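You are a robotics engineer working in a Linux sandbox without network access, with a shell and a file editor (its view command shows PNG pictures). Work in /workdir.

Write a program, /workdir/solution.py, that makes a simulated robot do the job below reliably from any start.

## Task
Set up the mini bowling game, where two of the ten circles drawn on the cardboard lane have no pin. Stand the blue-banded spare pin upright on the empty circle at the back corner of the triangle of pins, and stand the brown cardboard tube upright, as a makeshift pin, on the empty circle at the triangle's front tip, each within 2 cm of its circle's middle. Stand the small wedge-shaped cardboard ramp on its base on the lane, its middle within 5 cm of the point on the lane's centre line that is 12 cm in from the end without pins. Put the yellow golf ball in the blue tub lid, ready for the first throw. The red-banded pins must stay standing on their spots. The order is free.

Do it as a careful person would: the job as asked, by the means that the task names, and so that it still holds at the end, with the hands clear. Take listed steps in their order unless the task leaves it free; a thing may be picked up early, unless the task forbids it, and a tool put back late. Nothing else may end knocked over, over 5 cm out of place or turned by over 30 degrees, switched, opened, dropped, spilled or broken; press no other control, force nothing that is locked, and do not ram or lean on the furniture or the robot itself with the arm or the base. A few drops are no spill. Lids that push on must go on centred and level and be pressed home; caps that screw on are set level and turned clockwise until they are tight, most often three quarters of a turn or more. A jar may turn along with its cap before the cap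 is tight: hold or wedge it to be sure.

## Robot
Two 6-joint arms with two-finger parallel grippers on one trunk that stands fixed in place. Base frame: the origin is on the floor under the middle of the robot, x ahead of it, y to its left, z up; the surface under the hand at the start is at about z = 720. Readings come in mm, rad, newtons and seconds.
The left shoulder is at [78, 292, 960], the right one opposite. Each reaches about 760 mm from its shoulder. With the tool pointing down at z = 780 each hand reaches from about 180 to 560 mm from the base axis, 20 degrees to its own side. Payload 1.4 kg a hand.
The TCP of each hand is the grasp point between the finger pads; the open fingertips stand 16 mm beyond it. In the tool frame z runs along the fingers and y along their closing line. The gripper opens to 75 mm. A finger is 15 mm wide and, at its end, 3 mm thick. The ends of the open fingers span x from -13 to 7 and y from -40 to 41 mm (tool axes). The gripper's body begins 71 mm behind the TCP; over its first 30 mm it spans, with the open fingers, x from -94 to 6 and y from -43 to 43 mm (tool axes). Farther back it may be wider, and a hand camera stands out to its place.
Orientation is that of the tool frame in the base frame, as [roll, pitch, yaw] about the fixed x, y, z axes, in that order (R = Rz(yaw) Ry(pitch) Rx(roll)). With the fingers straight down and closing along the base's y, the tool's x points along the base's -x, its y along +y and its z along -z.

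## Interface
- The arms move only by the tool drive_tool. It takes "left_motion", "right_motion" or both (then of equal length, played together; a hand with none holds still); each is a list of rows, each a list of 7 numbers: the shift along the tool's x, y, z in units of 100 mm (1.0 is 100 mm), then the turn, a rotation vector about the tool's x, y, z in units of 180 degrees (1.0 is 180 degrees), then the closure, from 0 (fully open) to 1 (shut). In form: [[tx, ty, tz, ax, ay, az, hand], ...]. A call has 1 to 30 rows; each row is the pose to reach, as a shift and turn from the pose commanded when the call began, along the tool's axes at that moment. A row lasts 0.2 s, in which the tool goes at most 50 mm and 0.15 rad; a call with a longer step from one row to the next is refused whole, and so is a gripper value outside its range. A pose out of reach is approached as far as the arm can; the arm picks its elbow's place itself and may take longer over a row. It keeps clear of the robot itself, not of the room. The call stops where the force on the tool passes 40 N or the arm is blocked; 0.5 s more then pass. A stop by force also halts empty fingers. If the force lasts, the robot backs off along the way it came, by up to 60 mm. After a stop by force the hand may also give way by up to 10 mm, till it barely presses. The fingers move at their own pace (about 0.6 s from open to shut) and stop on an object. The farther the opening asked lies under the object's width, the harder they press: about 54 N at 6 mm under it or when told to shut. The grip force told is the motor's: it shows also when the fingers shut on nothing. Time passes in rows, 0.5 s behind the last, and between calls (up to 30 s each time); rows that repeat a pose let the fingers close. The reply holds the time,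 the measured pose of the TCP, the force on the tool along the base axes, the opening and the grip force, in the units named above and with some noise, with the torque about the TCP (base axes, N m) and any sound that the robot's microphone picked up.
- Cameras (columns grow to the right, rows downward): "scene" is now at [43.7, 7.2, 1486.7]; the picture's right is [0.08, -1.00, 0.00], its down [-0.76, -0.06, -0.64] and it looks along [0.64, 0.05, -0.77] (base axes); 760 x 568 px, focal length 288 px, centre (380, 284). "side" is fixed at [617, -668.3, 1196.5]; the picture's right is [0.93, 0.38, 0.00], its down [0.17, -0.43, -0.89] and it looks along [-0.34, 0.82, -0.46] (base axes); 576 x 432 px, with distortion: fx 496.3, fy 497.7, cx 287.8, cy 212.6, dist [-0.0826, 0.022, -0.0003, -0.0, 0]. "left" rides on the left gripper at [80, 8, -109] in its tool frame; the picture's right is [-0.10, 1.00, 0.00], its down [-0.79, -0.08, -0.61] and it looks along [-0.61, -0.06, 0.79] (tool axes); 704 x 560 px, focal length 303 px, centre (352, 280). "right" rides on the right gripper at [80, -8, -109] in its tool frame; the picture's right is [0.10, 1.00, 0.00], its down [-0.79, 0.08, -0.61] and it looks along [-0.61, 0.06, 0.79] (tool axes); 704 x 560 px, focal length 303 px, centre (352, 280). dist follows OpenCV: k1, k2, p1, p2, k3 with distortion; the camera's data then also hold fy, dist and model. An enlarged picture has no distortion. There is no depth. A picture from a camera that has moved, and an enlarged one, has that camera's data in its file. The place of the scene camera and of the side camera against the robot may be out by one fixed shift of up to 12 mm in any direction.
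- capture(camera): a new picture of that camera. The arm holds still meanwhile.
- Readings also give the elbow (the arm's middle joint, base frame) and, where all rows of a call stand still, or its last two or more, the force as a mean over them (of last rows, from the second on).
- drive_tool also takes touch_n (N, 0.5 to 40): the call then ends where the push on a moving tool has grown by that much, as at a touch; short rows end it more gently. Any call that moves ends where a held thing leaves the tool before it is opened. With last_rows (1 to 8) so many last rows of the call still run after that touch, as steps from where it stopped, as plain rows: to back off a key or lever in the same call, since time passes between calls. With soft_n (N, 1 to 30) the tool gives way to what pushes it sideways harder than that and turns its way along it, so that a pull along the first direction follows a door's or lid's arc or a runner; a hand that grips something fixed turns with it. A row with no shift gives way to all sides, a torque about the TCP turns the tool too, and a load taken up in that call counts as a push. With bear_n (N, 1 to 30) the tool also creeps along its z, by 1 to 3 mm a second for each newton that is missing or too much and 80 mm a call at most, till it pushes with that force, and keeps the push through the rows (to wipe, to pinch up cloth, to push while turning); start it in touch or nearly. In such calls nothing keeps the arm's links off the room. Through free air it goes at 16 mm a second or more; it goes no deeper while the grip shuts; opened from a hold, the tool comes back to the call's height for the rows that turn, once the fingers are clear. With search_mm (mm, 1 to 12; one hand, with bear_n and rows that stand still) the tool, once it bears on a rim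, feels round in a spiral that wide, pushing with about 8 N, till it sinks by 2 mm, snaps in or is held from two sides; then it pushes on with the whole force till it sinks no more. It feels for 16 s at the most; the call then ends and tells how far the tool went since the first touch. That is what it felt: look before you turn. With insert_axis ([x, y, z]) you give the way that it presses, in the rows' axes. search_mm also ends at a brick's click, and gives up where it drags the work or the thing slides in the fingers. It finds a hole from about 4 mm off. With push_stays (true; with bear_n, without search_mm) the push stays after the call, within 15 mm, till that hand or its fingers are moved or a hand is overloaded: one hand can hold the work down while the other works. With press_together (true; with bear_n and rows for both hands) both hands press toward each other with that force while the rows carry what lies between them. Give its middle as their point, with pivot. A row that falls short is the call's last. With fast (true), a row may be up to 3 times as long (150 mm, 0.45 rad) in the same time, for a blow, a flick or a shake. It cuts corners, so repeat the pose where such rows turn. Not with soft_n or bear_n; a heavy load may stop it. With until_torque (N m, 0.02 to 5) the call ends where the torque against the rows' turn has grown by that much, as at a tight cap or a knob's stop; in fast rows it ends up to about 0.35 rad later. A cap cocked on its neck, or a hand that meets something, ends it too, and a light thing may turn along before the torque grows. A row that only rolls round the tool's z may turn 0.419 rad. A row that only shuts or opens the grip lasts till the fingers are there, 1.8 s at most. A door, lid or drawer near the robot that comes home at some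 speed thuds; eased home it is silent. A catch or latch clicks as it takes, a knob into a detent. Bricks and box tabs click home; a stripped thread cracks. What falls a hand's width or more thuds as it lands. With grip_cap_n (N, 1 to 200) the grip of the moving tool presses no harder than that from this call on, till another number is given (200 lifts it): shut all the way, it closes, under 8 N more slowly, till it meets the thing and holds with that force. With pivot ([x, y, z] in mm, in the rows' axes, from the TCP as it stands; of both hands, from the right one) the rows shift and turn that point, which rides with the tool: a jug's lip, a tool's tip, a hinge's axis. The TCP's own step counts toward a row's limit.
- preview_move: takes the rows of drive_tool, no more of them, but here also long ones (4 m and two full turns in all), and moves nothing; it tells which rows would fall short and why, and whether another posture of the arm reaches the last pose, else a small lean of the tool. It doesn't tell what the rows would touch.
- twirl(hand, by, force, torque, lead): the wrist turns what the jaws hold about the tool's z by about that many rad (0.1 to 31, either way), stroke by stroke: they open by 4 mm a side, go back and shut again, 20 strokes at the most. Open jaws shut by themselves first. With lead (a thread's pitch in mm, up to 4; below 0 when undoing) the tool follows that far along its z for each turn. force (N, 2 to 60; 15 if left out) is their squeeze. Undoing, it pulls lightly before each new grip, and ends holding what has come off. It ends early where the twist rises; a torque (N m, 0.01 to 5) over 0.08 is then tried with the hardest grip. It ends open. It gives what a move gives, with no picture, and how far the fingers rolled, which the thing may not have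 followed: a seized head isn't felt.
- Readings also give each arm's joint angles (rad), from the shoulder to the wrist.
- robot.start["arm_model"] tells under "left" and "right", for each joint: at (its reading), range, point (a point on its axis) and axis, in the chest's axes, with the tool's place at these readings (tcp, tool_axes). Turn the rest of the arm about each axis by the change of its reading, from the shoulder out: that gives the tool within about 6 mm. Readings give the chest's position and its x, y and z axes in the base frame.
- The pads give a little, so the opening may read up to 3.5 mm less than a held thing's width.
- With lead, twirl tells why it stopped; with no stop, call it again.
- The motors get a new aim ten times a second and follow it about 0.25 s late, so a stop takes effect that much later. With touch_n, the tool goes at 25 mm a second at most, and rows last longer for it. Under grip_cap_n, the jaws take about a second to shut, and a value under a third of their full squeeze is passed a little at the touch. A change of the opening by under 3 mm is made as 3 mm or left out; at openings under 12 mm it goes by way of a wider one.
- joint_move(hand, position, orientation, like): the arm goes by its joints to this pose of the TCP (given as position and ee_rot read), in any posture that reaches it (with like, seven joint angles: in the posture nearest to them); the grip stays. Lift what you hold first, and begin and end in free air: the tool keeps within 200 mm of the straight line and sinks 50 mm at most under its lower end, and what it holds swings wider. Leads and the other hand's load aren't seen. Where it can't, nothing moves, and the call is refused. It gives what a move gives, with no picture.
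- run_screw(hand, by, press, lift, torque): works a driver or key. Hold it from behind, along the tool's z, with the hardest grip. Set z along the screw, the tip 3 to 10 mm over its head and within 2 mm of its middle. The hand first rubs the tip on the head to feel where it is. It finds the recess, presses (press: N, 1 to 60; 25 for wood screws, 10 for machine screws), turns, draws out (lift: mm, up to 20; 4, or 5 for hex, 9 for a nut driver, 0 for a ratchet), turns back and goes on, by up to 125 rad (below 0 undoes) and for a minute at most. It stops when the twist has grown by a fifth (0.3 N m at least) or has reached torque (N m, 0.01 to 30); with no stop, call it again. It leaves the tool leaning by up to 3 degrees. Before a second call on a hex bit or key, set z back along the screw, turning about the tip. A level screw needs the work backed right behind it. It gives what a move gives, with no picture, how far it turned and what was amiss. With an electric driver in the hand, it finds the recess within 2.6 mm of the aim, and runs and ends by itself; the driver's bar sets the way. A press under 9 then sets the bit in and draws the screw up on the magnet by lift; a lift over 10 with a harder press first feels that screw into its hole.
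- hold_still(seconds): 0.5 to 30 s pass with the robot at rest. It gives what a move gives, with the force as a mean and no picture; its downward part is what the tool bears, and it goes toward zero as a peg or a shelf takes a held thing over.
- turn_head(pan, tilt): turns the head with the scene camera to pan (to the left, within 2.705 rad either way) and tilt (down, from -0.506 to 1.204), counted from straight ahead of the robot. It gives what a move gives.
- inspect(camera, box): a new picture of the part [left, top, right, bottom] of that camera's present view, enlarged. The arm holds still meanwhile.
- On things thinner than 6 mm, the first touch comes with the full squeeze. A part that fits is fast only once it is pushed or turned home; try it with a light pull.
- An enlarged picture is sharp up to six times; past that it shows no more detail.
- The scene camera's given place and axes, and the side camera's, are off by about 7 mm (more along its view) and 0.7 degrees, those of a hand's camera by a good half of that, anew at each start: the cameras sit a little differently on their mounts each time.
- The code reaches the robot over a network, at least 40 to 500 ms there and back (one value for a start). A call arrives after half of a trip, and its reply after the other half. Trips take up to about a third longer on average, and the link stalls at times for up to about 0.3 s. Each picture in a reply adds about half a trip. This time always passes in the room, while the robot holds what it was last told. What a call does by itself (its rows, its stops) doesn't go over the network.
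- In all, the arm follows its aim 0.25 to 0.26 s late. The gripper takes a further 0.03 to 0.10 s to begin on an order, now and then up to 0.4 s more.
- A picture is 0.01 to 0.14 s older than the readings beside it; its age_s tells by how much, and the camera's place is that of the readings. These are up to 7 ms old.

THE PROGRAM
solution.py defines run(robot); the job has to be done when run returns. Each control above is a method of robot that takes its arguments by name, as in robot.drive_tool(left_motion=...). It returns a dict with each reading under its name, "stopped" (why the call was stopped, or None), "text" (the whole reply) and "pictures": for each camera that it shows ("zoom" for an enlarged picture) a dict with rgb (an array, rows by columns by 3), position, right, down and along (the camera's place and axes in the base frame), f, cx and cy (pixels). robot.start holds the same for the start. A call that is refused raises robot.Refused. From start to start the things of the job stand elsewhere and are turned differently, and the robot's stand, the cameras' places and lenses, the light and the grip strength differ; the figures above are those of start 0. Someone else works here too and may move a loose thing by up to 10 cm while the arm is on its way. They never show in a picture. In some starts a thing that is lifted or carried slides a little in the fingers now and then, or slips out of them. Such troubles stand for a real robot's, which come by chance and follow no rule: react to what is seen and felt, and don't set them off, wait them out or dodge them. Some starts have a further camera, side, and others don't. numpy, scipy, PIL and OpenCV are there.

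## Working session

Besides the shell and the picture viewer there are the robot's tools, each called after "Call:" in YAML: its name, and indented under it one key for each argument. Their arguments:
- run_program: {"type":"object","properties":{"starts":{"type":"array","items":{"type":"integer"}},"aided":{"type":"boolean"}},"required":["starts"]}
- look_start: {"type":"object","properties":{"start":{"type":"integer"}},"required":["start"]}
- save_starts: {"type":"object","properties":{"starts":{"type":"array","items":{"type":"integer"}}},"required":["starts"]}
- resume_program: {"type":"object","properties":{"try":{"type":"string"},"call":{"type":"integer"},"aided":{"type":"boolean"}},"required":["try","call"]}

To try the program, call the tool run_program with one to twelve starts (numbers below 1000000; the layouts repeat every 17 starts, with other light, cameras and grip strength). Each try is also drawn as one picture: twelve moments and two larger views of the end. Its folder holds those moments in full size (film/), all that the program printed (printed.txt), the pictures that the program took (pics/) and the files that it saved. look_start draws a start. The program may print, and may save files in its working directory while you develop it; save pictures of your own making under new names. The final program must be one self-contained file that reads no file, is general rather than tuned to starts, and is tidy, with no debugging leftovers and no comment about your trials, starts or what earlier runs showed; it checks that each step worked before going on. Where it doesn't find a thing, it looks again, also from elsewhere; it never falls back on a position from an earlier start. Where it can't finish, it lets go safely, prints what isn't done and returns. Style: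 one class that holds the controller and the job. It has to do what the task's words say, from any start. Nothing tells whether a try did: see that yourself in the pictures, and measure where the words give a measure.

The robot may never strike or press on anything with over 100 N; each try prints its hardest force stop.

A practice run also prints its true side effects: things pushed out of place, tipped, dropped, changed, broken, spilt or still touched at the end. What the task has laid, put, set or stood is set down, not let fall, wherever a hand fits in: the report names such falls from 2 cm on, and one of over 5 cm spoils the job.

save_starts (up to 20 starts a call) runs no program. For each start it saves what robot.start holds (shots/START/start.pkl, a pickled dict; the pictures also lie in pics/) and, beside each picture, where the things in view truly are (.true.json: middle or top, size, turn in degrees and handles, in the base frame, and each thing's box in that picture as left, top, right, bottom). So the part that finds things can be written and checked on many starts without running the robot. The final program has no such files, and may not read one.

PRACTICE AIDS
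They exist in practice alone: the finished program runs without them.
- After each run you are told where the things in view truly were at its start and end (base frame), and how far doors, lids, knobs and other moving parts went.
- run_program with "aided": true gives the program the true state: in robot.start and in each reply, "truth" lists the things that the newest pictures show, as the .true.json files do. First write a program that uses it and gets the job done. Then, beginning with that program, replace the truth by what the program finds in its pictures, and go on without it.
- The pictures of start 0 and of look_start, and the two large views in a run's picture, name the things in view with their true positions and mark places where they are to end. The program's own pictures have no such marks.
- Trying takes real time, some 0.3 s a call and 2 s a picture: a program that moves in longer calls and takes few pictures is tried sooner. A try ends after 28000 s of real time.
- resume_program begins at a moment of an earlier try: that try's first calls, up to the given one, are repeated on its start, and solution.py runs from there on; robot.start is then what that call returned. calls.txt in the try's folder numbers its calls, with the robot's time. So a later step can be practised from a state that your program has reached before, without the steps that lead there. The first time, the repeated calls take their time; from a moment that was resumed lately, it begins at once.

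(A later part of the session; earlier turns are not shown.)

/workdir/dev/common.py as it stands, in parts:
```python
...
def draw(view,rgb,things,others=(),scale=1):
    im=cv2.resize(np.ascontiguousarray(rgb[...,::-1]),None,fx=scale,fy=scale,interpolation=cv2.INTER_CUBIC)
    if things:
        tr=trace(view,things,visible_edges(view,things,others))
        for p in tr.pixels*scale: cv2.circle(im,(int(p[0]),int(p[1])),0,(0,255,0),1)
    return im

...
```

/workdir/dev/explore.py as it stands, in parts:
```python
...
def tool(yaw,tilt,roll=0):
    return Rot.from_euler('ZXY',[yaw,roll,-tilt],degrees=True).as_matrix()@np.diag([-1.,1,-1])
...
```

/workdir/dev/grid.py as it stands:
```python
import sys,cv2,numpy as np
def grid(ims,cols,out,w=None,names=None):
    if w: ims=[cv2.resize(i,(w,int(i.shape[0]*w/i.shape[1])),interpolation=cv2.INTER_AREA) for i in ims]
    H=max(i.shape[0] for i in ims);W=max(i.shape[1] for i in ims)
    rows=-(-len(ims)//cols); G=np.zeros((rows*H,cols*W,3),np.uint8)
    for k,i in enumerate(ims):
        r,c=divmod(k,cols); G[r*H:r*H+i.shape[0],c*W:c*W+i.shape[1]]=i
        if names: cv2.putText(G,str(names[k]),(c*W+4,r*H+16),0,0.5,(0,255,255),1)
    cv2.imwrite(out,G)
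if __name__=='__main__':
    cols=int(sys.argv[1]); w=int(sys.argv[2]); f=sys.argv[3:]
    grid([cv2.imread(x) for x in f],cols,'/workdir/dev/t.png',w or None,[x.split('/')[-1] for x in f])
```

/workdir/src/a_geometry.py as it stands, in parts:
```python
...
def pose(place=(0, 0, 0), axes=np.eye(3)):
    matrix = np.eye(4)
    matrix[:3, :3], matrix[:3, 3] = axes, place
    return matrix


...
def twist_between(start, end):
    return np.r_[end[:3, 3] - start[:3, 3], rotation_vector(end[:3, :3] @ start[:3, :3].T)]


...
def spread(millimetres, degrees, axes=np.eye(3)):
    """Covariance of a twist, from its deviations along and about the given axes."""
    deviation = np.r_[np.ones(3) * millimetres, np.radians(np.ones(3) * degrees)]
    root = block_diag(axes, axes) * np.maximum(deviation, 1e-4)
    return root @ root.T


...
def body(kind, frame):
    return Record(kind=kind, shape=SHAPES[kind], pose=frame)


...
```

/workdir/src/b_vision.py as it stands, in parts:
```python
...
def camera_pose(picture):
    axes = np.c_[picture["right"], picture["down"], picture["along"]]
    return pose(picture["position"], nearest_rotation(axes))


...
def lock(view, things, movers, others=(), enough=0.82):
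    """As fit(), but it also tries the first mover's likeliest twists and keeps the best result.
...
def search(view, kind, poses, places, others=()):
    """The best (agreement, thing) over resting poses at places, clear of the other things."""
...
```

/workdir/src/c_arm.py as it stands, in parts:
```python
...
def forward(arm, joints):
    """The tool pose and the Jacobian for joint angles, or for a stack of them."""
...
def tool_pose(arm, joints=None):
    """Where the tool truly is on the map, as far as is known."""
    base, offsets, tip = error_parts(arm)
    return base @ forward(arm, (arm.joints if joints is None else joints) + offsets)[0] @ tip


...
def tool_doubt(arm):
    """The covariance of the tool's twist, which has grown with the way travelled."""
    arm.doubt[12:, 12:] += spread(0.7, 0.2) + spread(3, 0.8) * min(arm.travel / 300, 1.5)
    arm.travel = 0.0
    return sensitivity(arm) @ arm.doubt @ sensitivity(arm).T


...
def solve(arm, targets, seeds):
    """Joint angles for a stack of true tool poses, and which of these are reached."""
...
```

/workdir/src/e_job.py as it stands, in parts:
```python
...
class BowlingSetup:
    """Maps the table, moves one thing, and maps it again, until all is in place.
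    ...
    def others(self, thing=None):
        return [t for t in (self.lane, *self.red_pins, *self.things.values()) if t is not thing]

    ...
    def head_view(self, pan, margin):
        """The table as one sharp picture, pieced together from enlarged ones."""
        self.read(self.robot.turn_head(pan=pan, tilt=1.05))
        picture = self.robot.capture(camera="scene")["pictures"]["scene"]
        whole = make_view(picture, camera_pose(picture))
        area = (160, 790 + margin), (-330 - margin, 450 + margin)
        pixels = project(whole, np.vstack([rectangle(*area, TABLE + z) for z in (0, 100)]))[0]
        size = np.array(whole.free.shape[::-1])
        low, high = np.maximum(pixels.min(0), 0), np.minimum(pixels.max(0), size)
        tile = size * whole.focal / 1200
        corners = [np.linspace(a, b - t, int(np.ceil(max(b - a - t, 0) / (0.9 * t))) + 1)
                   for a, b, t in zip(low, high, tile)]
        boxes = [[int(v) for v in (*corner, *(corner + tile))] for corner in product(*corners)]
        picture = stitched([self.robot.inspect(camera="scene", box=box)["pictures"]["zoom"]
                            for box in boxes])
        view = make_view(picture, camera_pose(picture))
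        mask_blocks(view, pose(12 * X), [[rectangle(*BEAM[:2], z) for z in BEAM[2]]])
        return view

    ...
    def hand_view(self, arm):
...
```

View /workdir/runs/008_start33/film.png

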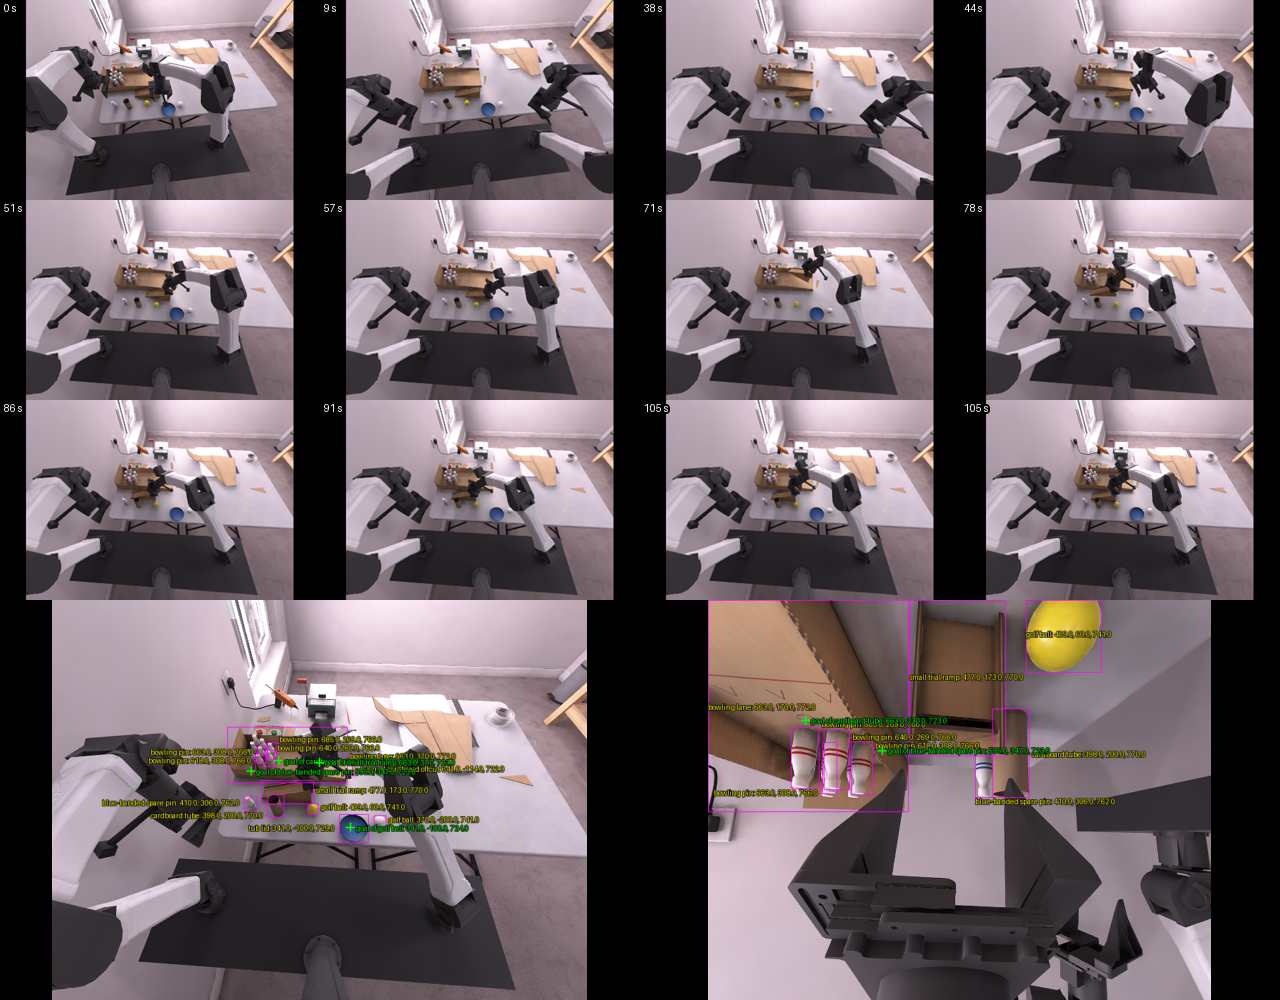

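```bash
cd /workdir/dev && cat > t8.py <<'EOF'
from common import *
rows=[]
for d in sorted(glob.glob('/workdir/runs/00[789]_start*')):
    for k,l in pickle.load(open(d+'/log.pkl','rb')):
        if k=='follow':
            e=np.degrees(np.abs(l['q']-l['path'][-1]))
            if e.max()>2: print(d[-7:],l['arm'],len(l['path']),'goal',l['path'][-1],'err',np.degrees(l['q']-l['path'][-1]).round(1),'minelb %.2f'%l['path'][:,2].min())
            rows.append((l['path'][-1][2],e.max()))
rows=np.array(rows)
for a in np.arange(0.3,1.3,0.1):
    m=(rows[:,0]>a)&(rows[:,0]<=a+0.1)
    if m.any(): print('%.1f'%a,m.sum(),np.percentile(rows[m,1],[50,90,100]))
EOF
python t8.py; cd ..; tail -8 runs/008_start18/trace.txt | cut -c1-300; grep -B4 -A6 FAIL runs/008_start18/trace.txt | cut -c1-300;  grep -B4 -A6 FAIL runs/008_start26/trace.txt | cut -c1-300; tail -5 runs/008_start33/calls.txt | cut -c1-300
```

```text
start13 left 1 goal [0.14 1.09 0.62 0.81 1.52 0.06] err [ 0.2 -0.4 -2.6  0.6  0.1  0. ] minelb 0.62
start15 right 1 goal [0.24 1.18 0.59 1.3  1.19 1.82] err [ 0.2 -0.4  2.4 -1.3  0.5  0.4] minelb 0.59
start15 right 1 goal [0.24 1.21 0.76 1.1  1.19 1.83] err [-0.   0.7 -2.1  0.7 -0.2 -0.1] minelb 0.76
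start15 left 1 goal [0.29 1.04 0.78 1.07 1.6  0.11] err [-0.1  0.8 -2.2  1.3 -0.  -0.4] minelb 0.78
start15 left 4 goal [0.29 1.04 0.87 0.98 1.6  0.11] err [-0.1 -0.4  2.3 -0.4  0.  -0.3] minelb 0.78
_start5 right 2 goal [ 0.37  1.06  0.71  1.13  1.19 -0.99] err [ 0.1 -0.3  2.5 -2.   0.2  0.1] minelb 0.68
_start5 left 16 goal [0.28 1.13 0.45 1.32 1.58 0.09] err [ 0.   1.7 -3.5  2.4 -0.2 -0.2] minelb 0.45
_start5 left 2 goal [0.28 1.12 0.49 1.28 1.58 0.09] err [-0.1 -0.6  2.9 -1.6 -0.1  0. ] minelb 0.45
_start5 left 1 goal [0.28 1.12 0.49 1.28 1.58 0.09] err [-0.1  0.2 -2.2  0.9 -0.   0. ] minelb 0.49
start18 right 2 goal [ 0.57  0.7   1.95  0.48  1.59 -0.34] err [-0.2  0.2 -1.5  2.3  0.  -0.1] minelb 1.95
start18 right 12 goal [ 0.57  0.42  1.76  0.96  1.6  -0.34] err [ 0.1  3.   1.5 -5.2 -0.5  0. ] minelb 1.76
start20 left 1 goal [0.9  1.25 1.01 1.2  1.04 0.94] err [ 0.1 -0.  -2.4  0.1 -0.1 -0.3] minelb 1.01
start23 right 13 goal [ 0.33  1.05  0.79  0.86  1.09 -0.82] err [ 0.2 -1.6  2.3 -1.2  0.  -0.1] minelb 0.79
start24 right 9 goal [ 0.37  1.15  0.5   1.11  1.26 -0.6 ] err [-0.2  3.9 -4.1  3.  -0.3 -0.1] minelb 0.50
start24 right 28 goal [-0.05 -0.38  2.09  1.49  1.61 -0.71] err [ 0.5 -3.6  4.  -2.8 -0.4  0.1] minelb 0.35
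start24 left 2 goal [ 1.11  1.14  0.97  1.02  1.55 -1.16] err [ 0.  -0.6  2.4 -1.3 -0.1  0. ] minelb 0.96
start25 left 12 goal [0.82 1.02 0.85 1.49 1.25 0.85] err [-0.2  2.5 -0.2 -1.4  1.4 -0.5] minelb 0.85
start26 left 19 goal [ 0.16  1.04  0.58  1.41  1.25 -1.25] err [ 0.1 -1.3  1.4 -2.7  0.2  0.1] minelb 0.58
start26 left 20 goal [0.73 0.52 1.62 0.65 1.52 0.02] err [ 0.   1.7 -1.2  2.6 -0.7 -0.2] minelb 0.75
start29 right 2 goal [ 0.43  1.06  0.75  0.98  1.09 -0.92] err [-0.  -0.3  2.7 -2.1  0.4  0.4] minelb 0.71
start33 right 11 goal [ 0.35  1.28  0.39  0.85  1.07 -0.51] err [ 0.  -2.1  2.8 -1.5 -0.4  0.2] minelb 0.39
0.3 1 [2.78 2.78 2.78]
0.4 7 [2.18 3.76 4.14]
0.5 8 [1.11 2.5  2.72]
0.6 24 [0.9  1.72 2.61]
0.7 59 [0.8  1.74 2.73]
0.8 81 [0.78 1.36 2.55]
0.9 118 [0.52 1.25 2.44]
1.0 120 [0.59 1.01 2.44]
1.1 76 [0.62 1.18 1.9 ]
1.2 70 [0.52 0.99 1.33]
look 61 right ok share 0.93 at [ 338.3 -152.9  743.8] corr [ 0.7 -1.   0.4] [ 0.  -0.  -0.2] lane:0.96/481 ramp:0.47/126 lid:0.99/584 ball:1.00/172 white ball:1.00/148 | held [ 336.7 -155.   728.3] lean 0.5 dgrip [ 0.2  0.  -0.3] [ 0. -0.  0.] 1.9s
  follow right 2 [ 338.5 -152.7  743.8] miss [ 0.1 -0.6  4.4] [-0.1 -0.1 -0.1] F [-2.2 -1.1 14.3] w 40.9 t 447.3
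look 62 right ok share 0.95 at [ 338.4 -152.9  743.9] corr [-0.1 -0.2  0. ] [-0.   0.1  0. ] lane:0.99/480 ramp:0.58/122 lid:0.99/584 ball:1.00/168 white ball:1.00/148 | held [ 336.7 -155.1  728.4] lean 0.6 dgrip [ 0.1  0.  -0.1] [0. 0. 0.] 1.9s
  follow right 2 [ 339.5 -152.6  743.3] miss [ 1.1 -0.5  4. ] [-0.6  0.9 -0.1] F [ 0.4 -0.4 15. ] w 40.9 t 450.5
opening right 55.6 -> 56.0
  follow right 12 [ 346.2 -147.3  850.3] miss [  4.8   5.4 -25. ] [ 0.8 -0.3  0.1] F [-1.4 -2.6 -3.6] w 56.0 t 456.1
!! survey RuntimeError('the arm fell short')
real time 917.0471503734589
look 19 left ok share 0.84 at [364.1 153.  824.5] corr [-0.7 -0.6 -0.4] [-0.   0.1 -0.1] lane:0.96/1174 ramp:0.87/151 tube:1.00/635 lid:0.99/421 ball:1.00/225 pin:0.57/806 white ball:0.95/161 | held [366.5 151.5 736.2] lean 1.1 dgrip [-1.7 -0.   0.9] [-0.   0.9 -0. ] 3.9s
ROUTE [52.  0.  3.] h-71 t33 merit 15.0 [613.1 148.1 892.2] 3s
  follow left 5 [363.1 153.8 892.3] miss [-0.9  0.8 -0.4] [-0.1 -0.3  0.1] F [ 1.1 -0.1 -3. ] w 42.3 t 150.4
  follow left 18 [615.4 147.  903.1] miss [ 2.3 -1.1 10.9] [-0.6 -1.3  0.1] F [-13.6   1.9  -1.6] w 42.3 t 154.9
look 20 left FAIL share 0.21 at [615.4 147.  903.1] corr [0. 0. 0.] [0. 0. 0.] lane:0.11/1597 ramp:0.40/786 tube:0.99/640 lid:0.27/342 ball:0.29/64 white ball:0.11/109 | held [618.6 142.2 815.2] lean 1.4 dgrip [ 0.4 -0.  -0.4] [ 0.1 -0.  -0. ] 16.6s
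!! place RuntimeError("the hand camera's picture does not match the map")
ROUTE [  0. 180.   0.] h-31 t33 merit 17.5 [431.  114.7 876. ] 24s
  follow left 1 [614.  147.9 898.3] miss [-1.4  0.9 -4.9] [0.2 0.8 0.1] F [-10.2   1.1  -1.8] w 42.3 t 164.7
  follow left 15 [428.6 115.4 868.4] miss [-2.4  0.7 -7.7] [ 0.4  1.3 -0.3] F [ 4.9 -2.5  0.3] w 42.3 t 168.7
look 21 left ok share 0.87 at [427.9 118.5 867. ] corr [-0.7  3.  -1.4] [0.1 0.3 0.1] lane:0.94/1614 ramp:0.78/190 tube:1.00/639 lid:0.99/341 ball:1.00/286 white ball:0.85/54 | held [428.8 117.7 778.8] lean 1.2 dgrip [ 0.9  0.2 -0.4] [-0.1 -0.4  0.1] 4.0s
  follow left 4 [429.8 115.6 840.8] miss [-1.9  1.6 -2.4] [ 0.4  0.8 -0.1] F [-0.4 -0.8  1.7] w 42.3 t 172.2
look 25 left ok share 0.83 at [326.1 210.3 824. ] corr [-0.8  0.4 -1. ] [0.1 0.1 0.2] lane:0.95/1145 ramp:0.57/202 tube:0.99/602 lid:0.99/316 ball:1.00/295 pin:0.81/600 white ball:0.66/137 | held [330.9 207.7 734.6] lean 0.6 dgrip [-2.5  0.1  1.8] [-0.4  0.8  0.1] 2.6s
ROUTE [52.  0.  3.] h-80 t16 merit 17.3 [572.3 208.2 893.3] 3s
  follow left 5 [325.3 210.1 893.6] miss [-0.8 -0.2 -0. ] [-0.  0. -0.] F [ 0.   0.8 -2.3] w 42.2 t 183.9
  follow left 19 [580.3 206.6 898.7] miss [ 8.1 -1.6  5.4] [-0.2 -2.6  0. ] F [-15.    2.3  -4.1] w 42.2 t 188.5
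look 26 left FAIL share 0.09 at [580.3 206.6 898.7] corr [0. 0. 0.] [0. 0. 0.] lane:0.07/1782 ramp:0.17/351 tube:1.00/588 lid:0.14/336 white ball:0.09/105 | held [586.1 200.7 810. ] lean 2.9 dgrip [ 0.2 -0.  -0.6] [-0.3  0.2  0.1] 10.8s
!! place RuntimeError("the hand camera's picture does not match the map")
ROUTE [-160.  180.    0.] h-40 t16 merit 18.0 [389.6  12.9 860.8] 10s
  follow left 1 [581.6 206.4 896.4] miss [ 1.3 -0.2 -2.3] [0. 0. 0.] F [-12.4   0.9  -3.2] w 42.2 t 195.0
  follow left 20 [382.9  16.1 853.7] miss [-6.7  3.2 -7.1] [ 1.6  2.7 -0.4] F [ 1.3 -1.9 -0.2] w 42.2 t 199.8
look 27 left ok share 0.91 at [384.1  19.8 852.3] corr [ 1.2  3.7 -1.4] [-0.3 -0.5 -0.3] lane:0.98/1412 ramp:0.80/1183 tube:1.00/584 lid:0.96/364 white ball:0.99/201 | held [385.6  17.4 763. ] lean 2.4 dgrip [-0.2 -0.1  0.4] [ 0.1 -0.2 -0. ] 3.1s
  follow left 2 [391.1  13.1 845.7] miss [ 1.7 -0.   1.6] [-0.2 -0.5  0.1] F [ 1.7 -0.9  1.1] w 42.2 t 202.3
47 98.1 s drive_tool
48 98.1 s capture
49 100.8 s drive_tool
50 102.2 s drive_tool
51 105.0 s drive_tool
```

```bash
cd /workdir && python dev/grid.py 2 0 runs/008_start18/o020_left.jpg runs/008_start26/o026_left.jpg; cd dev; python - <<'EOF'
from common import *
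for s,n in ((18,20),(26,26)):
    L=pickle.load(open('/workdir/runs/008_start%d/log.pkl'%s,'rb'))
    i=[i for i,(k,l) in enumerate(L) if k=='look' and l['n']==n][0]
    l=L[i-1][1]; print(l['q0'],l['path'][-1],l['q'],l['c']); print(L[i][1]['picture'].get('age_s'), L[i][1]['arm']['limits'].T)
for s in (18,):
    L=pickle.load(open('/workdir/runs/008_start%d/log.pkl'%s,'rb'))
    for k,l in L[-12:]:
        if k=='follow': print(l['path'][-1],'q',l['q'],'c',l['c'],'sag',np.degrees(l['sag']))
EOF
```

```text
[ 0.44 -0.08  2.31  0.29  1.54 -0.04] [ 0.18  1.11  0.5   1.15  1.07 -0.94] [ 0.18  1.09  0.5   1.14  1.06 -0.94] [ 0.17  1.12  0.49  1.16  1.06 -0.94]
0.047 [[-2.54 -1.5   0.35 -1.5   0.07 -2.02]
 [ 2.98  2.02  3.01  1.5   3.07  2.02]]
[ 0.32 -0.09  2.22  0.69  1.45 -0.23] [ 0.16  1.04  0.58  1.41  1.25 -1.25] [ 0.16  1.02  0.6   1.36  1.25 -1.25] [ 0.16  1.05  0.56  1.42  1.24 -1.25]
0.124 [[-2.54 -1.5   0.35 -1.5   0.07 -2.02]
 [ 2.98  2.02  3.01  1.5   3.07  2.02]]
[ 0.56  0.66  1.95  0.52  1.58 -0.35] q [ 0.56  0.65  1.95  0.52  1.58 -0.35] c [ 0.57  0.67  1.96  0.52  1.58 -0.35] sag [-0.12  0.07 -0.13  0.29  0.08 -0.25]
[ 0.57  0.69  1.95  0.49  1.58 -0.34] q [ 0.57  0.68  1.94  0.51  1.58 -0.35] c [ 0.57  0.7   1.93  0.48  1.59 -0.34] sag [ 0.06  0.38 -0.24 -0.04  0.08  0.06]
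[ 0.57  0.69  1.95  0.49  1.58 -0.34] q [ 0.57  0.68  1.95  0.5   1.59 -0.34] c [ 0.57  0.71  1.96  0.47  1.59 -0.34] sag [ 0.03  0.62  0.37 -1.07  0.1   0.16]
[ 0.57  0.69  1.95  0.49  1.58 -0.34] q [ 0.57  0.68  1.95  0.5   1.59 -0.34] c [ 0.56  0.72  1.96  0.46  1.58 -0.35] sag [ 0.03  1.05  0.34 -1.3   0.1  -0.09]
[ 0.57  0.69  1.95  0.49  1.59 -0.34] q [ 0.57  0.68  1.95  0.5   1.59 -0.34] c [ 0.57  0.73  1.96  0.45  1.58 -0.34] sag [ 0.01  1.47  0.34 -1.54 -0.39 -0.22]
[ 0.57  0.7   1.95  0.48  1.59 -0.34] q [ 0.57  0.68  1.95  0.5   1.59 -0.34] c [ 0.57  0.74  1.96  0.44  1.58 -0.34] sag [-0.12  2.11  0.34 -2.22 -0.39 -0.12]
[ 0.57  0.7   1.95  0.48  1.59 -0.34] q [ 0.57  0.7   1.92  0.52  1.59 -0.34] c [ 0.58  0.76  1.94  0.43  1.58 -0.34] sag [-0.08  2.9   0.34 -2.88 -0.39 -0.13]
[ 0.57  0.42  1.76  0.96  1.6  -0.34] q [ 0.57  0.47  1.78  0.87  1.59 -0.34] c [ 0.57  0.47  1.78  0.87  1.59 -0.34] sag [ 0.09  2.69  1.84 -5.21 -0.39 -0.02]
```

View /workdir/dev/t.png

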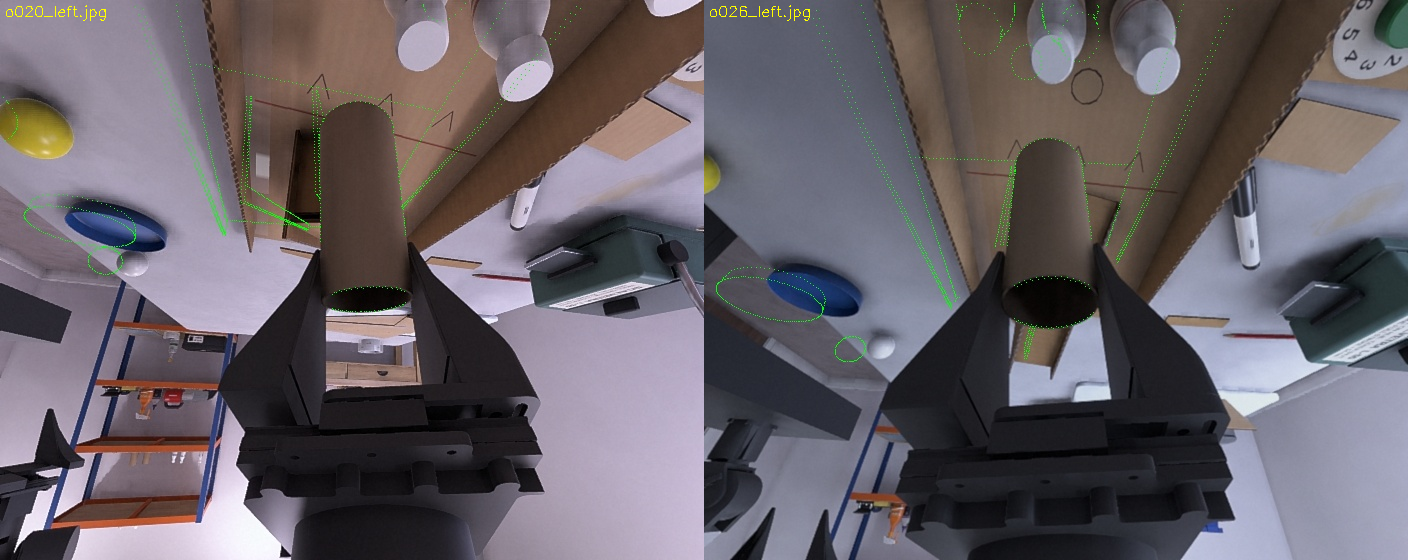

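```bash
cd /workdir/dev; ls ../runs/008_start18/pics | head -30 | tr '\n' ' '; ls ../runs/008_start18/pics | wc -l; cat > t9.py <<'EOF'
from common import *
import grid
def load(run,n):
    L=pickle.load(open('/workdir/runs/%s/log.pkl'%run,'rb'))
    looks=[l for k,l in L if k=='look']
    st=[l for l in looks if l['n']==n][0]
    rgb=cv2.imread(glob.glob('/workdir/runs/%s/o%03d_*.jpg'%(run,n))[0])
    name=st['arm']['name']; k=[l['n'] for l in looks if l['arm']['name']==name].index(n)
    fs=sorted(f for f in glob.glob('/workdir/runs/%s/pics/*_%s.png'%(run,name)) if '/000_' not in f)
    rgb=cv2.imread(fs[k])[...,::-1]
    P=dict(st['picture'],rgb=rgb)
    job=BowlingSetup.__new__(BowlingSetup); job.robot=Record(capture=lambda camera:{'pictures':{camera:P}})
    T=[body(k,p) for k,p in st['things']]; job.lane=T[0]; job.red_pins=T[1:9]; job.things={t.kind:t for t in T[9:]}; job.alarms=set()
    arm=Record(**st['arm']); arm.held=job.things.get(st['held']); job.arms=[arm]
    if arm.held: arm.held.grip=st['grip']
    return job,arm,P,job.things.get(st['target'])
if __name__=='__main__':
  ims=[]
  for run,n in (('008_start18',20),('008_start26',26)):
    job,arm,P,_=load(run,n)
    view=job.hand_view(arm); tool=tool_pose(arm); print(np.sqrt(np.diag(tool_doubt(arm)))*[1,1,1,57,57,57])
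    mv=[([view,arm.held],tool[:3,3],spread(12,3))]
    print(lock(view,job.others(arm.held),mv,[arm.held],0.75)[0]); tw=twist_between(tool,view.pose@inv(arm.mount)); print(tw[:3],np.degrees(tw[3:]), 'tool axes',np.degrees(tw[3:])@tool[:3,:3], 'joints', np.degrees(np.linalg.solve(forward(arm,arm.joints)[1],tw)))
    ims.append(draw(view,P['rgb'],job.others()))
  grid.grid(ims,2,'t.png')
EOF
python t9.py; cd ..; cat runs/008*/trace.txt | grep '^look' | python -c "
import sys,re,numpy as np
R=[]
for l in sys.stdin:
    m=re.search(r'at \[(.*?)\] corr \[(.*?)\] \[(.*?)\]',l); a,b,c=[np.array(x.split(),float) for x in m.groups()]
    R.append((np.linalg.norm(c),np.linalg.norm(b),l[:110]))
R=[r for r in R if not re.match(r'look [23] ',r[2])]
for r in sorted(R,key=lambda r:-r[0]-r[1]/5)[:16]: print(r[2])"
```

```text
000_left.json 000_left.png 000_right.json 000_right.png 000_scene.json 000_scene.png 000_side.json 000_side.png 005_scene.json 005_scene.png 006_zoom.json 006_zoom.png 007_zoom.json 007_zoom.png 008_zoom.json 008_zoom.png 009_zoom.json 009_zoom.png 010_zoom.json 010_zoom.png 011_zoom.json 011_zoom.png 015_left.json 015_left.png 019_left.json 019_left.png 024_left.json 024_left.png 028_left.json 028_left.png 192
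[5.67 5.95 5.69 1.5  1.48 1.39]
0.5496388788307782
[10.38 11.64 -6.86] [ 2.82  7.23 -2.57] tool axes [ 6.34  5.04 -1.08] joints [ -1.18  36.24 -71.8   45.43  -0.11  -4.63]
[6.68 7.47 6.29 1.64 1.64 1.45]
0.8777113104415881
[-23.14   1.32 -22.4 ] [ 0.89  6.94 -0.43] tool axes [ 6.53  2.12 -1.4 ] joints [ 0.18  1.91  0.83  4.33 -0.27 -0.21]
look 15 left ok share 0.90 at [405.7 130.7 951.1] corr [22.  11.4 -2.5] [ 3.   0.8 -2.2] lane:0.90/2501 ramp:0
look 16 left ok share 0.85 at [396.4 121.8 948.5] corr [14.1  8.3 -0.4] [4.9 1.4 1.8] lane:0.90/2570 ramp:0.85
look 15 left ok share 0.84 at [390.4 121.8 947.9] corr [5.7 6.4 0.3] [-0.7  4.4  2.4] lane:0.91/2250 ramp:0.84
look 14 left ok share 0.88 at [371.2 115.6 952.1] corr [-8.  -3.1  1.5] [-2.  -2.8 -3. ] lane:0.89/2268 ramp:0
look 17 left ok share 0.84 at [378.5 115.5 948.2] corr [-6.9 -3.3  0.4] [ 1.4  0.7 -3.9] lane:0.88/2321 ramp:0
look 15 left ok share 0.85 at [402.2 120.9 950.4] corr [20.3  0.2 -0.2] [ 0.4  0.9 -1.3] lane:0.88/2265 ramp:0
look 17 left ok share 0.86 at [319.5 210.8 863.6] corr [ -1.4  -2.3 -10.1] [-0.9  2.1 -0.4] lane:0.96/1651 ram
look 15 left ok share 0.86 at [384.4 123.  949.8] corr [-0.3  7.6 -0.7] [0.  0.8 2.6] lane:0.89/2683 ramp:0.83
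look 15 left ok share 0.90 at [391.1 116.4 950.1] corr [ 7.1 -3.7 -0.1] [ 0.6 -2.3 -0.2] lane:0.93/1965 ramp:0
look 38 left ok share 0.90 at [565.5 207.6 878.3] corr [-7.5 -5.3 -0.1] [ 0.1  2.1 -0.2] lane:0.94/1791 ramp:0
look 51 right ok share 0.92 at [ 378.1 -125.4  953.5] corr [-1.  -8.2  2.5] [-0.   0.8 -1.8] lane:0.87/1194 ra
look 16 left ok share 0.86 at [306.6 217.9 869.4] corr [-2.5 -3.6 -5.5] [-2.2 -0.3 -0.4] lane:0.94/1638 ramp:0
look 14 left ok share 0.88 at [390.6 110.  949.6] corr [10.  -7.   1.6] [ 0.7 -0.   0.9] lane:0.90/2227 ramp:0
look 15 left ok share 0.88 at [372.8 200.2 882.1] corr [-2.1  2.1  5.6] [ 1.4 -1.4 -0.2] lane:0.90/1698 ramp:0
look 15 left ok share 0.89 at [381.5 121.  948.4] corr [-3.   3.6  0.2] [1.4 0.9 1.2] lane:0.93/2070 ramp:0.88
look 57 left ok share 0.84 at [250.  135.5 875.3] corr [ 8.2 -3.1  3. ] [-0.6 -0.1 -0.1] lane:0.84/992 ramp:0.
```

```bash
cd /workdir/dev; cat > t10.py <<'EOF'
from common import *
for d in sorted(glob.glob('/workdir/runs/008_start*')):
    L=pickle.load(open(d+'/log.pkl','rb')); ref={}; out=[]
    for k,l in L:
        if k=='look':
            arm=Record(**l['arm']); f=forward(arm,arm.joints)[0]; c=camera_pose(l['picture'])
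            m=ref.setdefault(arm.name,inv(f)@c); tw=twist_between(f,c@inv(m))
            out.append((norm(tw[:3]),l['n'],tw[:3],np.degrees(tw[3:]),arm.joints[2].round(2)))
    out.sort(key=lambda o:-o[0]); print(d[-7:],'median %.1f'%np.median([o[0] for o in out]),*out[0][1:],'|',*out[1][1:])
EOF
python t10.py; grep -n "drive_tool\|capture" ../runs/008_start26/calls.txt | awk '$2>178 && $2<200'
```

```text
start18 median 0.6 13 [-0.24 -1.24  0.93] [-0.   -0.07 -0.06] 0.99 | 21 [-1.27 -0.05 -0.75] [ 0.09  0.21 -0.12] 2.05
start20 median 1.5 10 [-2.2  -1.09 -1.11] [-0.24  0.16  0.03] 0.8 | 9 [-1.68 -1.42 -0.7 ] [-0.24  0.05 -0.01] 0.71
start21 median 0.8 36 [-1.01  0.39 -1.61] [ 0.06  0.28 -0.09] 0.99 | 9 [-0.51 -1.03 -1.55] [-0.03  0.17 -0.01] 0.94
start23 median 1.0 3 [-1.73 -1.51 -0.01] [ 0.09  0.15 -0.01] 1.73 | 5 [-1.59 -1.56  0.36] [ 0.04  0.07 -0.02] 1.84
start24 median 0.9 6 [-0.87 -1.72 -0.44] [-0.07 -0.05 -0.11] 1.78 | 46 [-0.78  1.76 -0.09] [ 0.16 -0.02  0.07] 0.99
start25 median 0.9 45 [0.23 1.77 1.03] [0.18 0.03 0.04] 1.71 | 20 [ 1.3   1.06 -0.81] [ 0.09 -0.05  0.08] 2.4
start26 median 0.9 13 [ 0.08 -2.18 -1.62] [-0.16  0.01 -0.05] 1.1 | 26 [-0.83 -1.34 -2.12] [ 0.02  0.4  -0.03] 0.6
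start27 median 1.1 5 [-0.83 -1.47 -0.78] [-0.01  0.14 -0.02] 1.56 | 32 [0.06 1.61 0.88] [ 0.11 -0.08  0.06] 2.05
start28 median 0.9 6 [ 1.51 -0.74 -0.74] [ 0.02 -0.09 -0.12] 1.87 | 11 [ 0.7  -1.28 -0.98] [ 0.01  0.02 -0.12] 0.96
start29 median 0.9 24 [-0.3   1.01 -1.13] [ 0.12  0.09 -0.  ] 1.07 | 46 [-0.53  1.27 -0.65] [0.08 0.14 0.06] 1.9
start31 median 0.7 8 [-0.01 -1.09 -0.59] [-0.02  0.03 -0.17] 0.99 | 7 [ 0.1  -1.11  0.31] [ 0.06 -0.05 -0.08] 1.81
start33 median 1.3 12 [-1.52 -0.41  0.1 ] [-0.01  0.04  0.06] 1.08 | 10 [-1.33 -0.48 -0.01] [-0.02  0.02  0.07] 1.01
93:93 179.0 s drive_tool
94:94 180.4 s drive_tool
95:95 180.5 s capture
97:97 183.9 s drive_tool
98:98 188.5 s drive_tool
99:99 188.6 s capture
101:101 195.0 s drive_tool
102:102 199.8 s drive_tool
103:103 199.9 s capture
```

```bash
cd /workdir; cat > solution.py <<'EOF'
import numpy as np, cv2
def run(robot):
    r=robot.hold_still(seconds=1); print(r['text'])
    robot.turn_head(pan=0.45,tilt=0.7)
    for n,c in (('a','scene'),('b','side'),('c','right')):
        try: cv2.imwrite('x_%s.png'%n,robot.capture(camera=c)['pictures'][c]['rgb'][...,::-1])
        except Exception as e: print(e)
    cv2.imwrite('x_z.png',robot.inspect(camera='scene',box=[230,130,530,360])['pictures']['zoom']['rgb'][...,::-1])
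EOF
```

```text
(no output)
```

Call:
resume_program:
  try: "008_start26"
  call: 99

```text
start 26: the program ran to its end; ended at 192 s after 6 calls; force stops 0; side effects: card tube is still touched; picture: runs/009_start26/film.png
truly, at the start (base frame, mm): blue-banded spare pin middle [311.0, 319.0, 762.0], turned 23.0 degrees; cardboard tube middle [317.0, 209.0, 770.0], turned -40.0 degrees; front pin spot top [563.0, 230.0, 723.0], turned 90.0 degrees; small trial ramp middle [380.0, -91.0, 770.0], turned 108.0 degrees; head of the lane top [563.0, 37.0, 723.0], turned 90.0 degrees; golf ball middle [230.0, 141.0, 741.0], turned -66.0 degrees; blue tub lid top [233.0, -57.0, 724.0], turned 1.0 degrees; tub lid middle [233.0, -57.0, 729.0], turned 1.0 degrees; bowling pin middle [518.0, 308.0, 766.0], turned -70.0 degrees; golf ball middle [270.0, -200.0, 741.0], turned 90.0 degrees; bowling pin middle [541.0, 347.0, 766.0], turned 50.0 degrees; bowling pin middle [540.0, 269.0, 766.0], turned 170.0 degrees; bowling pin middle [563.0, 308.0, 766.0], turned -110.0 degrees; bowling pin middle [586.0, 347.0, 766.0], turned 10.0 degrees; bowling pin middle [586.0, 269.0, 766.0], turned 130.0 degrees; bowling pin middle [608.0, 308.0, 766.0], turned -150.0 degrees
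truly, at the end (base frame, mm): blue-banded spare pin middle [311.0, 319.0, 762.0], turned 23.0 degrees; cardboard tube middle [567.0, 201.0, 859.0], turned -90.0 degrees; front pin spot top [563.0, 230.0, 723.0], turned 90.0 degrees; small trial ramp middle [560.0, 41.0, 774.0], turned 78.0 degrees; head of the lane top [564.0, 37.0, 723.0], turned 90.0 degrees; golf ball middle [230.0, 141.0, 741.0], turned -66.0 degrees; blue tub lid top [233.0, -57.0, 724.0], turned 1.0 degrees; bowling pin middle [586.0, 269.0, 766.0], turned 130.0 degrees; bowling pin middle [541.0, 269.0, 766.0], turned 170.0 degrees; bowling lane middle [564.0, 170.0, 772.0], turned 90.0 degrees; bowling pin middle [563.0, 308.0, 766.0], turned -110.0 degrees; bowling pin middle [608.0, 308.0, 766.0], turned -150.0 degrees; bowling pin middle [518.0, 308.0, 766.0], turned -70.0 degrees; bowling pin middle [586.0, 347.0, 766.0], turned 10.0 degrees; bowling pin middle [541.0, 347.0, 766.0], turned 50.0 degrees; bowling pin middle [631.0, 348.0, 766.0], turned -30.0 degrees
clock: 190.2
left_position: [570.3, 204.0, 900.2]
left_ee_rot: [3.086, 0.354, 1.698]
left_force: [-13.3, 0.9, -3.4]
left_mean force: [-14.3, 1.17, -3.68]
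left_torque: [-0.01, -0.27, -0.01]
left_width: 42.2
left_finger_force: 5.5
left_joint angles: [0.161, 1.026, 0.0, 0.593, 1.36, 1.25, -1.246]
left_elbow: [303.2, 260.8, 1097.1]
right_position: [178.0, -345.7, 987.6]
right_ee_rot: [-3.14, 0.007, -2.426]
right_force: [1.1, -0.3, 0.5]
right_mean force: [0.85, 0.08, 0.29]
right_torque: [-0.01, 0.0, 0.02]
right_width: 74.9
right_finger_force: 0.1
right_joint angles: [-0.115, -0.471, 0.0, 2.15, 1.454, 1.567, -0.833]
right_elbow: [-39.2, -287.9, 1195.1]
chest position: [0.1, 0.2, 960.1]
chest axes: [[1.0, 0.0, 0.0], [0.0, 1.0, 0.0], [0.0, 0.0, 1.0]]
head pan, tilt: [0.049, 1.049]
```

```bash
cd /workdir; ls runs/009_start26; python dev/grid.py 2 700 runs/009_start26/x_*.png
```

```text
calls.txt
film
film.png
pics
printed.txt
solution.py
x_a.png
x_b.png
x_c.png
x_z.png
```

View /workdir/dev/t.png

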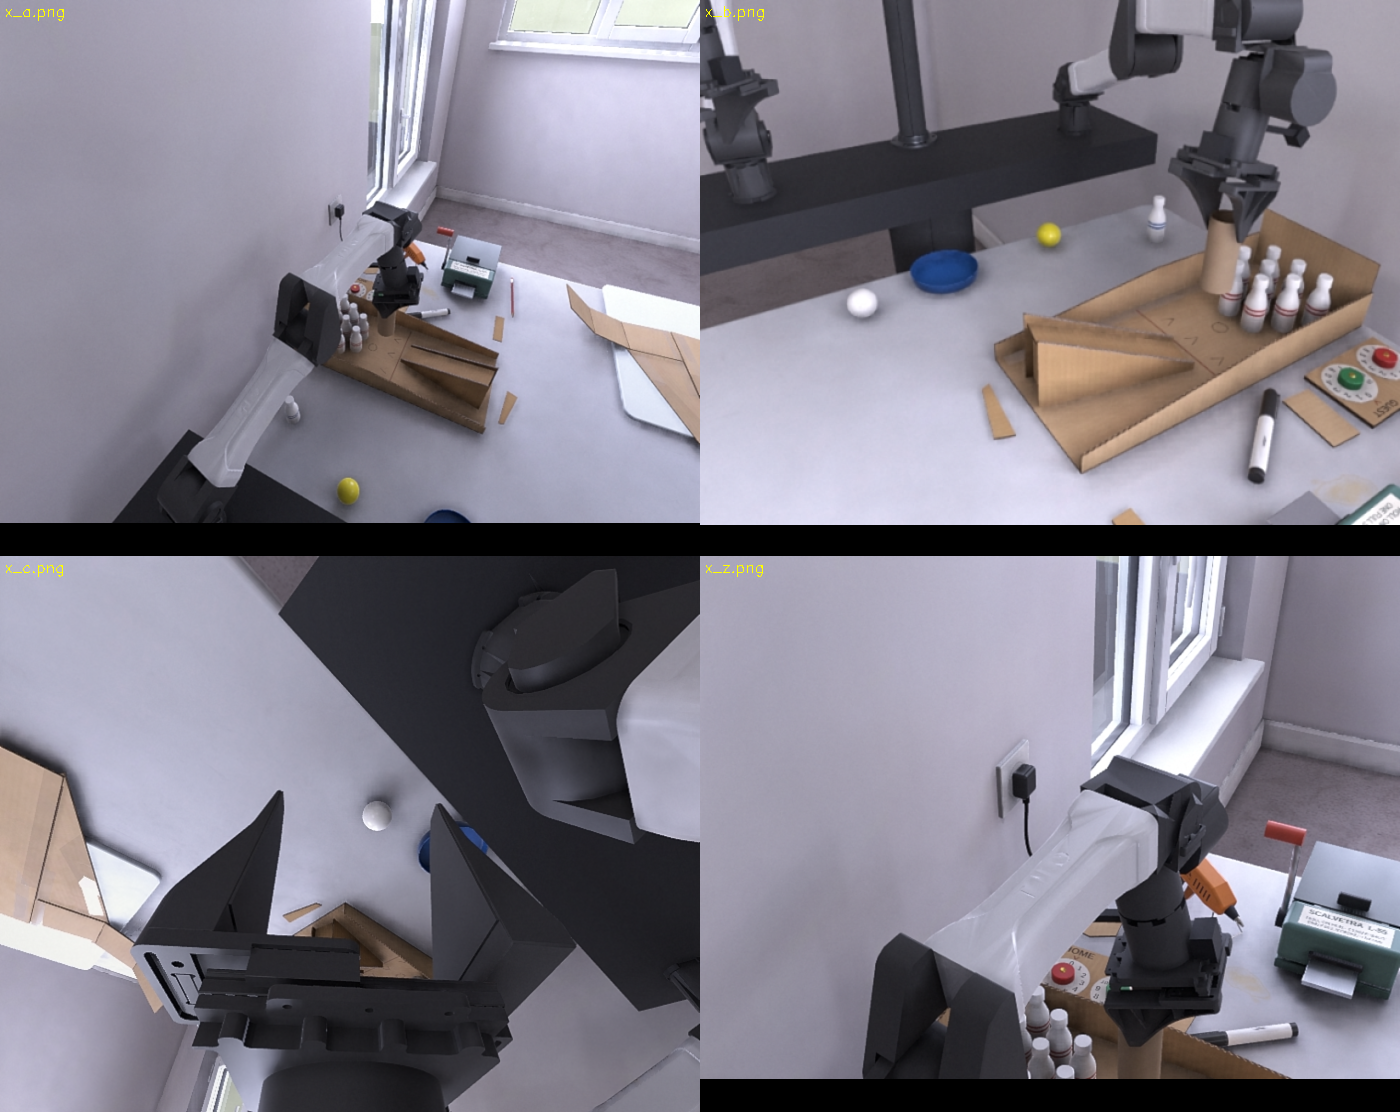

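```bash
cd /workdir; cat > solution.py <<'EOF'
import numpy as np, cv2, pickle
def run(robot):
    out=[robot.start['pictures'].get('left')]
    for i in range(3):
        r=robot.capture(camera='left'); out.append(r['pictures']['left']); print(r['clock'],r['left_position'],r['left_ee_rot'],r['left_force'])
        robot.hold_still(seconds=0.5)
    for i,p in enumerate(out):
        if p: cv2.imwrite('x_%d.png'%i,p['rgb'][...,::-1])
    pickle.dump(out,open('p.pkl','wb'))
EOF
```

```text
(no output)
```

Call:
resume_program:
  try: "008_start26"
  call: 99

```text
start 26: the program crashed; ended at 189 s after 1 calls; force stops 0; side effects: card tube is still touched; picture: runs/010_start26/film.png
truly, at the start (base frame, mm): blue-banded spare pin middle [311.0, 319.0, 762.0], turned 23.0 degrees; cardboard tube middle [317.0, 209.0, 770.0], turned -40.0 degrees; front pin spot top [563.0, 230.0, 723.0], turned 90.0 degrees; small trial ramp middle [380.0, -91.0, 770.0], turned 108.0 degrees; head of the lane top [563.0, 37.0, 723.0], turned 90.0 degrees; golf ball middle [230.0, 141.0, 741.0], turned -66.0 degrees; blue tub lid top [233.0, -57.0, 724.0], turned 1.0 degrees; tub lid middle [233.0, -57.0, 729.0], turned 1.0 degrees; bowling pin middle [518.0, 308.0, 766.0], turned -70.0 degrees; golf ball middle [270.0, -200.0, 741.0], turned 90.0 degrees; bowling pin middle [541.0, 347.0, 766.0], turned 50.0 degrees; bowling pin middle [540.0, 269.0, 766.0], turned 170.0 degrees; bowling pin middle [563.0, 308.0, 766.0], turned -110.0 degrees; bowling pin middle [586.0, 347.0, 766.0], turned 10.0 degrees; bowling pin middle [586.0, 269.0, 766.0], turned 130.0 degrees; bowling pin middle [608.0, 308.0, 766.0], turned -150.0 degrees
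truly, at the end (base frame, mm): blue-banded spare pin middle [311.0, 319.0, 762.0], turned 23.0 degrees; cardboard tube middle [552.0, 204.0, 841.0], turned -90.0 degrees; front pin spot top [563.0, 230.0, 723.0], turned 90.0 degrees; small trial ramp middle [560.0, 41.0, 774.0], turned 78.0 degrees; head of the lane top [564.0, 37.0, 723.0], turned 90.0 degrees; golf ball middle [230.0, 141.0, 741.0], turned -66.0 degrees; blue tub lid top [233.0, -57.0, 724.0], turned 1.0 degrees; bowling pin middle [541.0, 269.0, 766.0], turned 170.0 degrees; bowling pin middle [586.0, 269.0, 766.0], turned 130.0 degrees; bowling lane middle [564.0, 170.0, 772.0], turned 90.0 degrees; bowling pin middle [563.0, 308.0, 766.0], turned -110.0 degrees; bowling pin middle [518.0, 308.0, 766.0], turned -70.0 degrees; bowling pin middle [608.0, 308.0, 766.0], turned -150.0 degrees; bowling pin middle [541.0, 347.0, 766.0], turned 50.0 degrees; bowling pin middle [586.0, 347.0, 766.0], turned 10.0 degrees; bowling pin middle [631.0, 348.0, 766.0], turned -30.0 degrees
Traceback (most recent call last):
  File "solution.py", line 5, in run
    r=robot.capture(camera='left'); out.append(r['pictures']['left']); print(r['clock'],r['left_position'],r['left_ee_rot'],r['left_force'])
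                                                                             ~^^^^^^^^^
KeyError: 'clock'
```

```bash
cd /workdir; python dev/grid.py 2 600 runs/010_start26/x_*.png
```

```text
[ WARN:0@0.024] global loadsave.cpp:275 findDecoder imread_('runs/010_start26/x_*.png'): can't open/read file: check file path/integrity
Traceback (most recent call last):
  File "/workdir/dev/grid.py", line 12, in <module>
    grid([cv2.imread(x) for x in f],cols,'/workdir/dev/t.png',w or None,[x.split('/')[-1] for x in f])
    ~~~~^^^^^^^^^^^^^^^^^^^^^^^^^^^^^^^^^^^^^^^^^^^^^^^^^^^^^^^^^^^^^^^^^^^^^^^^^^^^^^^^^^^^^^^^^^^^^^
  File "/workdir/dev/grid.py", line 3, in grid
    if w: ims=[cv2.resize(i,(w,int(i.shape[0]*w/i.shape[1])),interpolation=cv2.INTER_AREA) for i in ims]
                                   ^^^^^^^
AttributeError: 'NoneType' object has no attribute 'shape'
```

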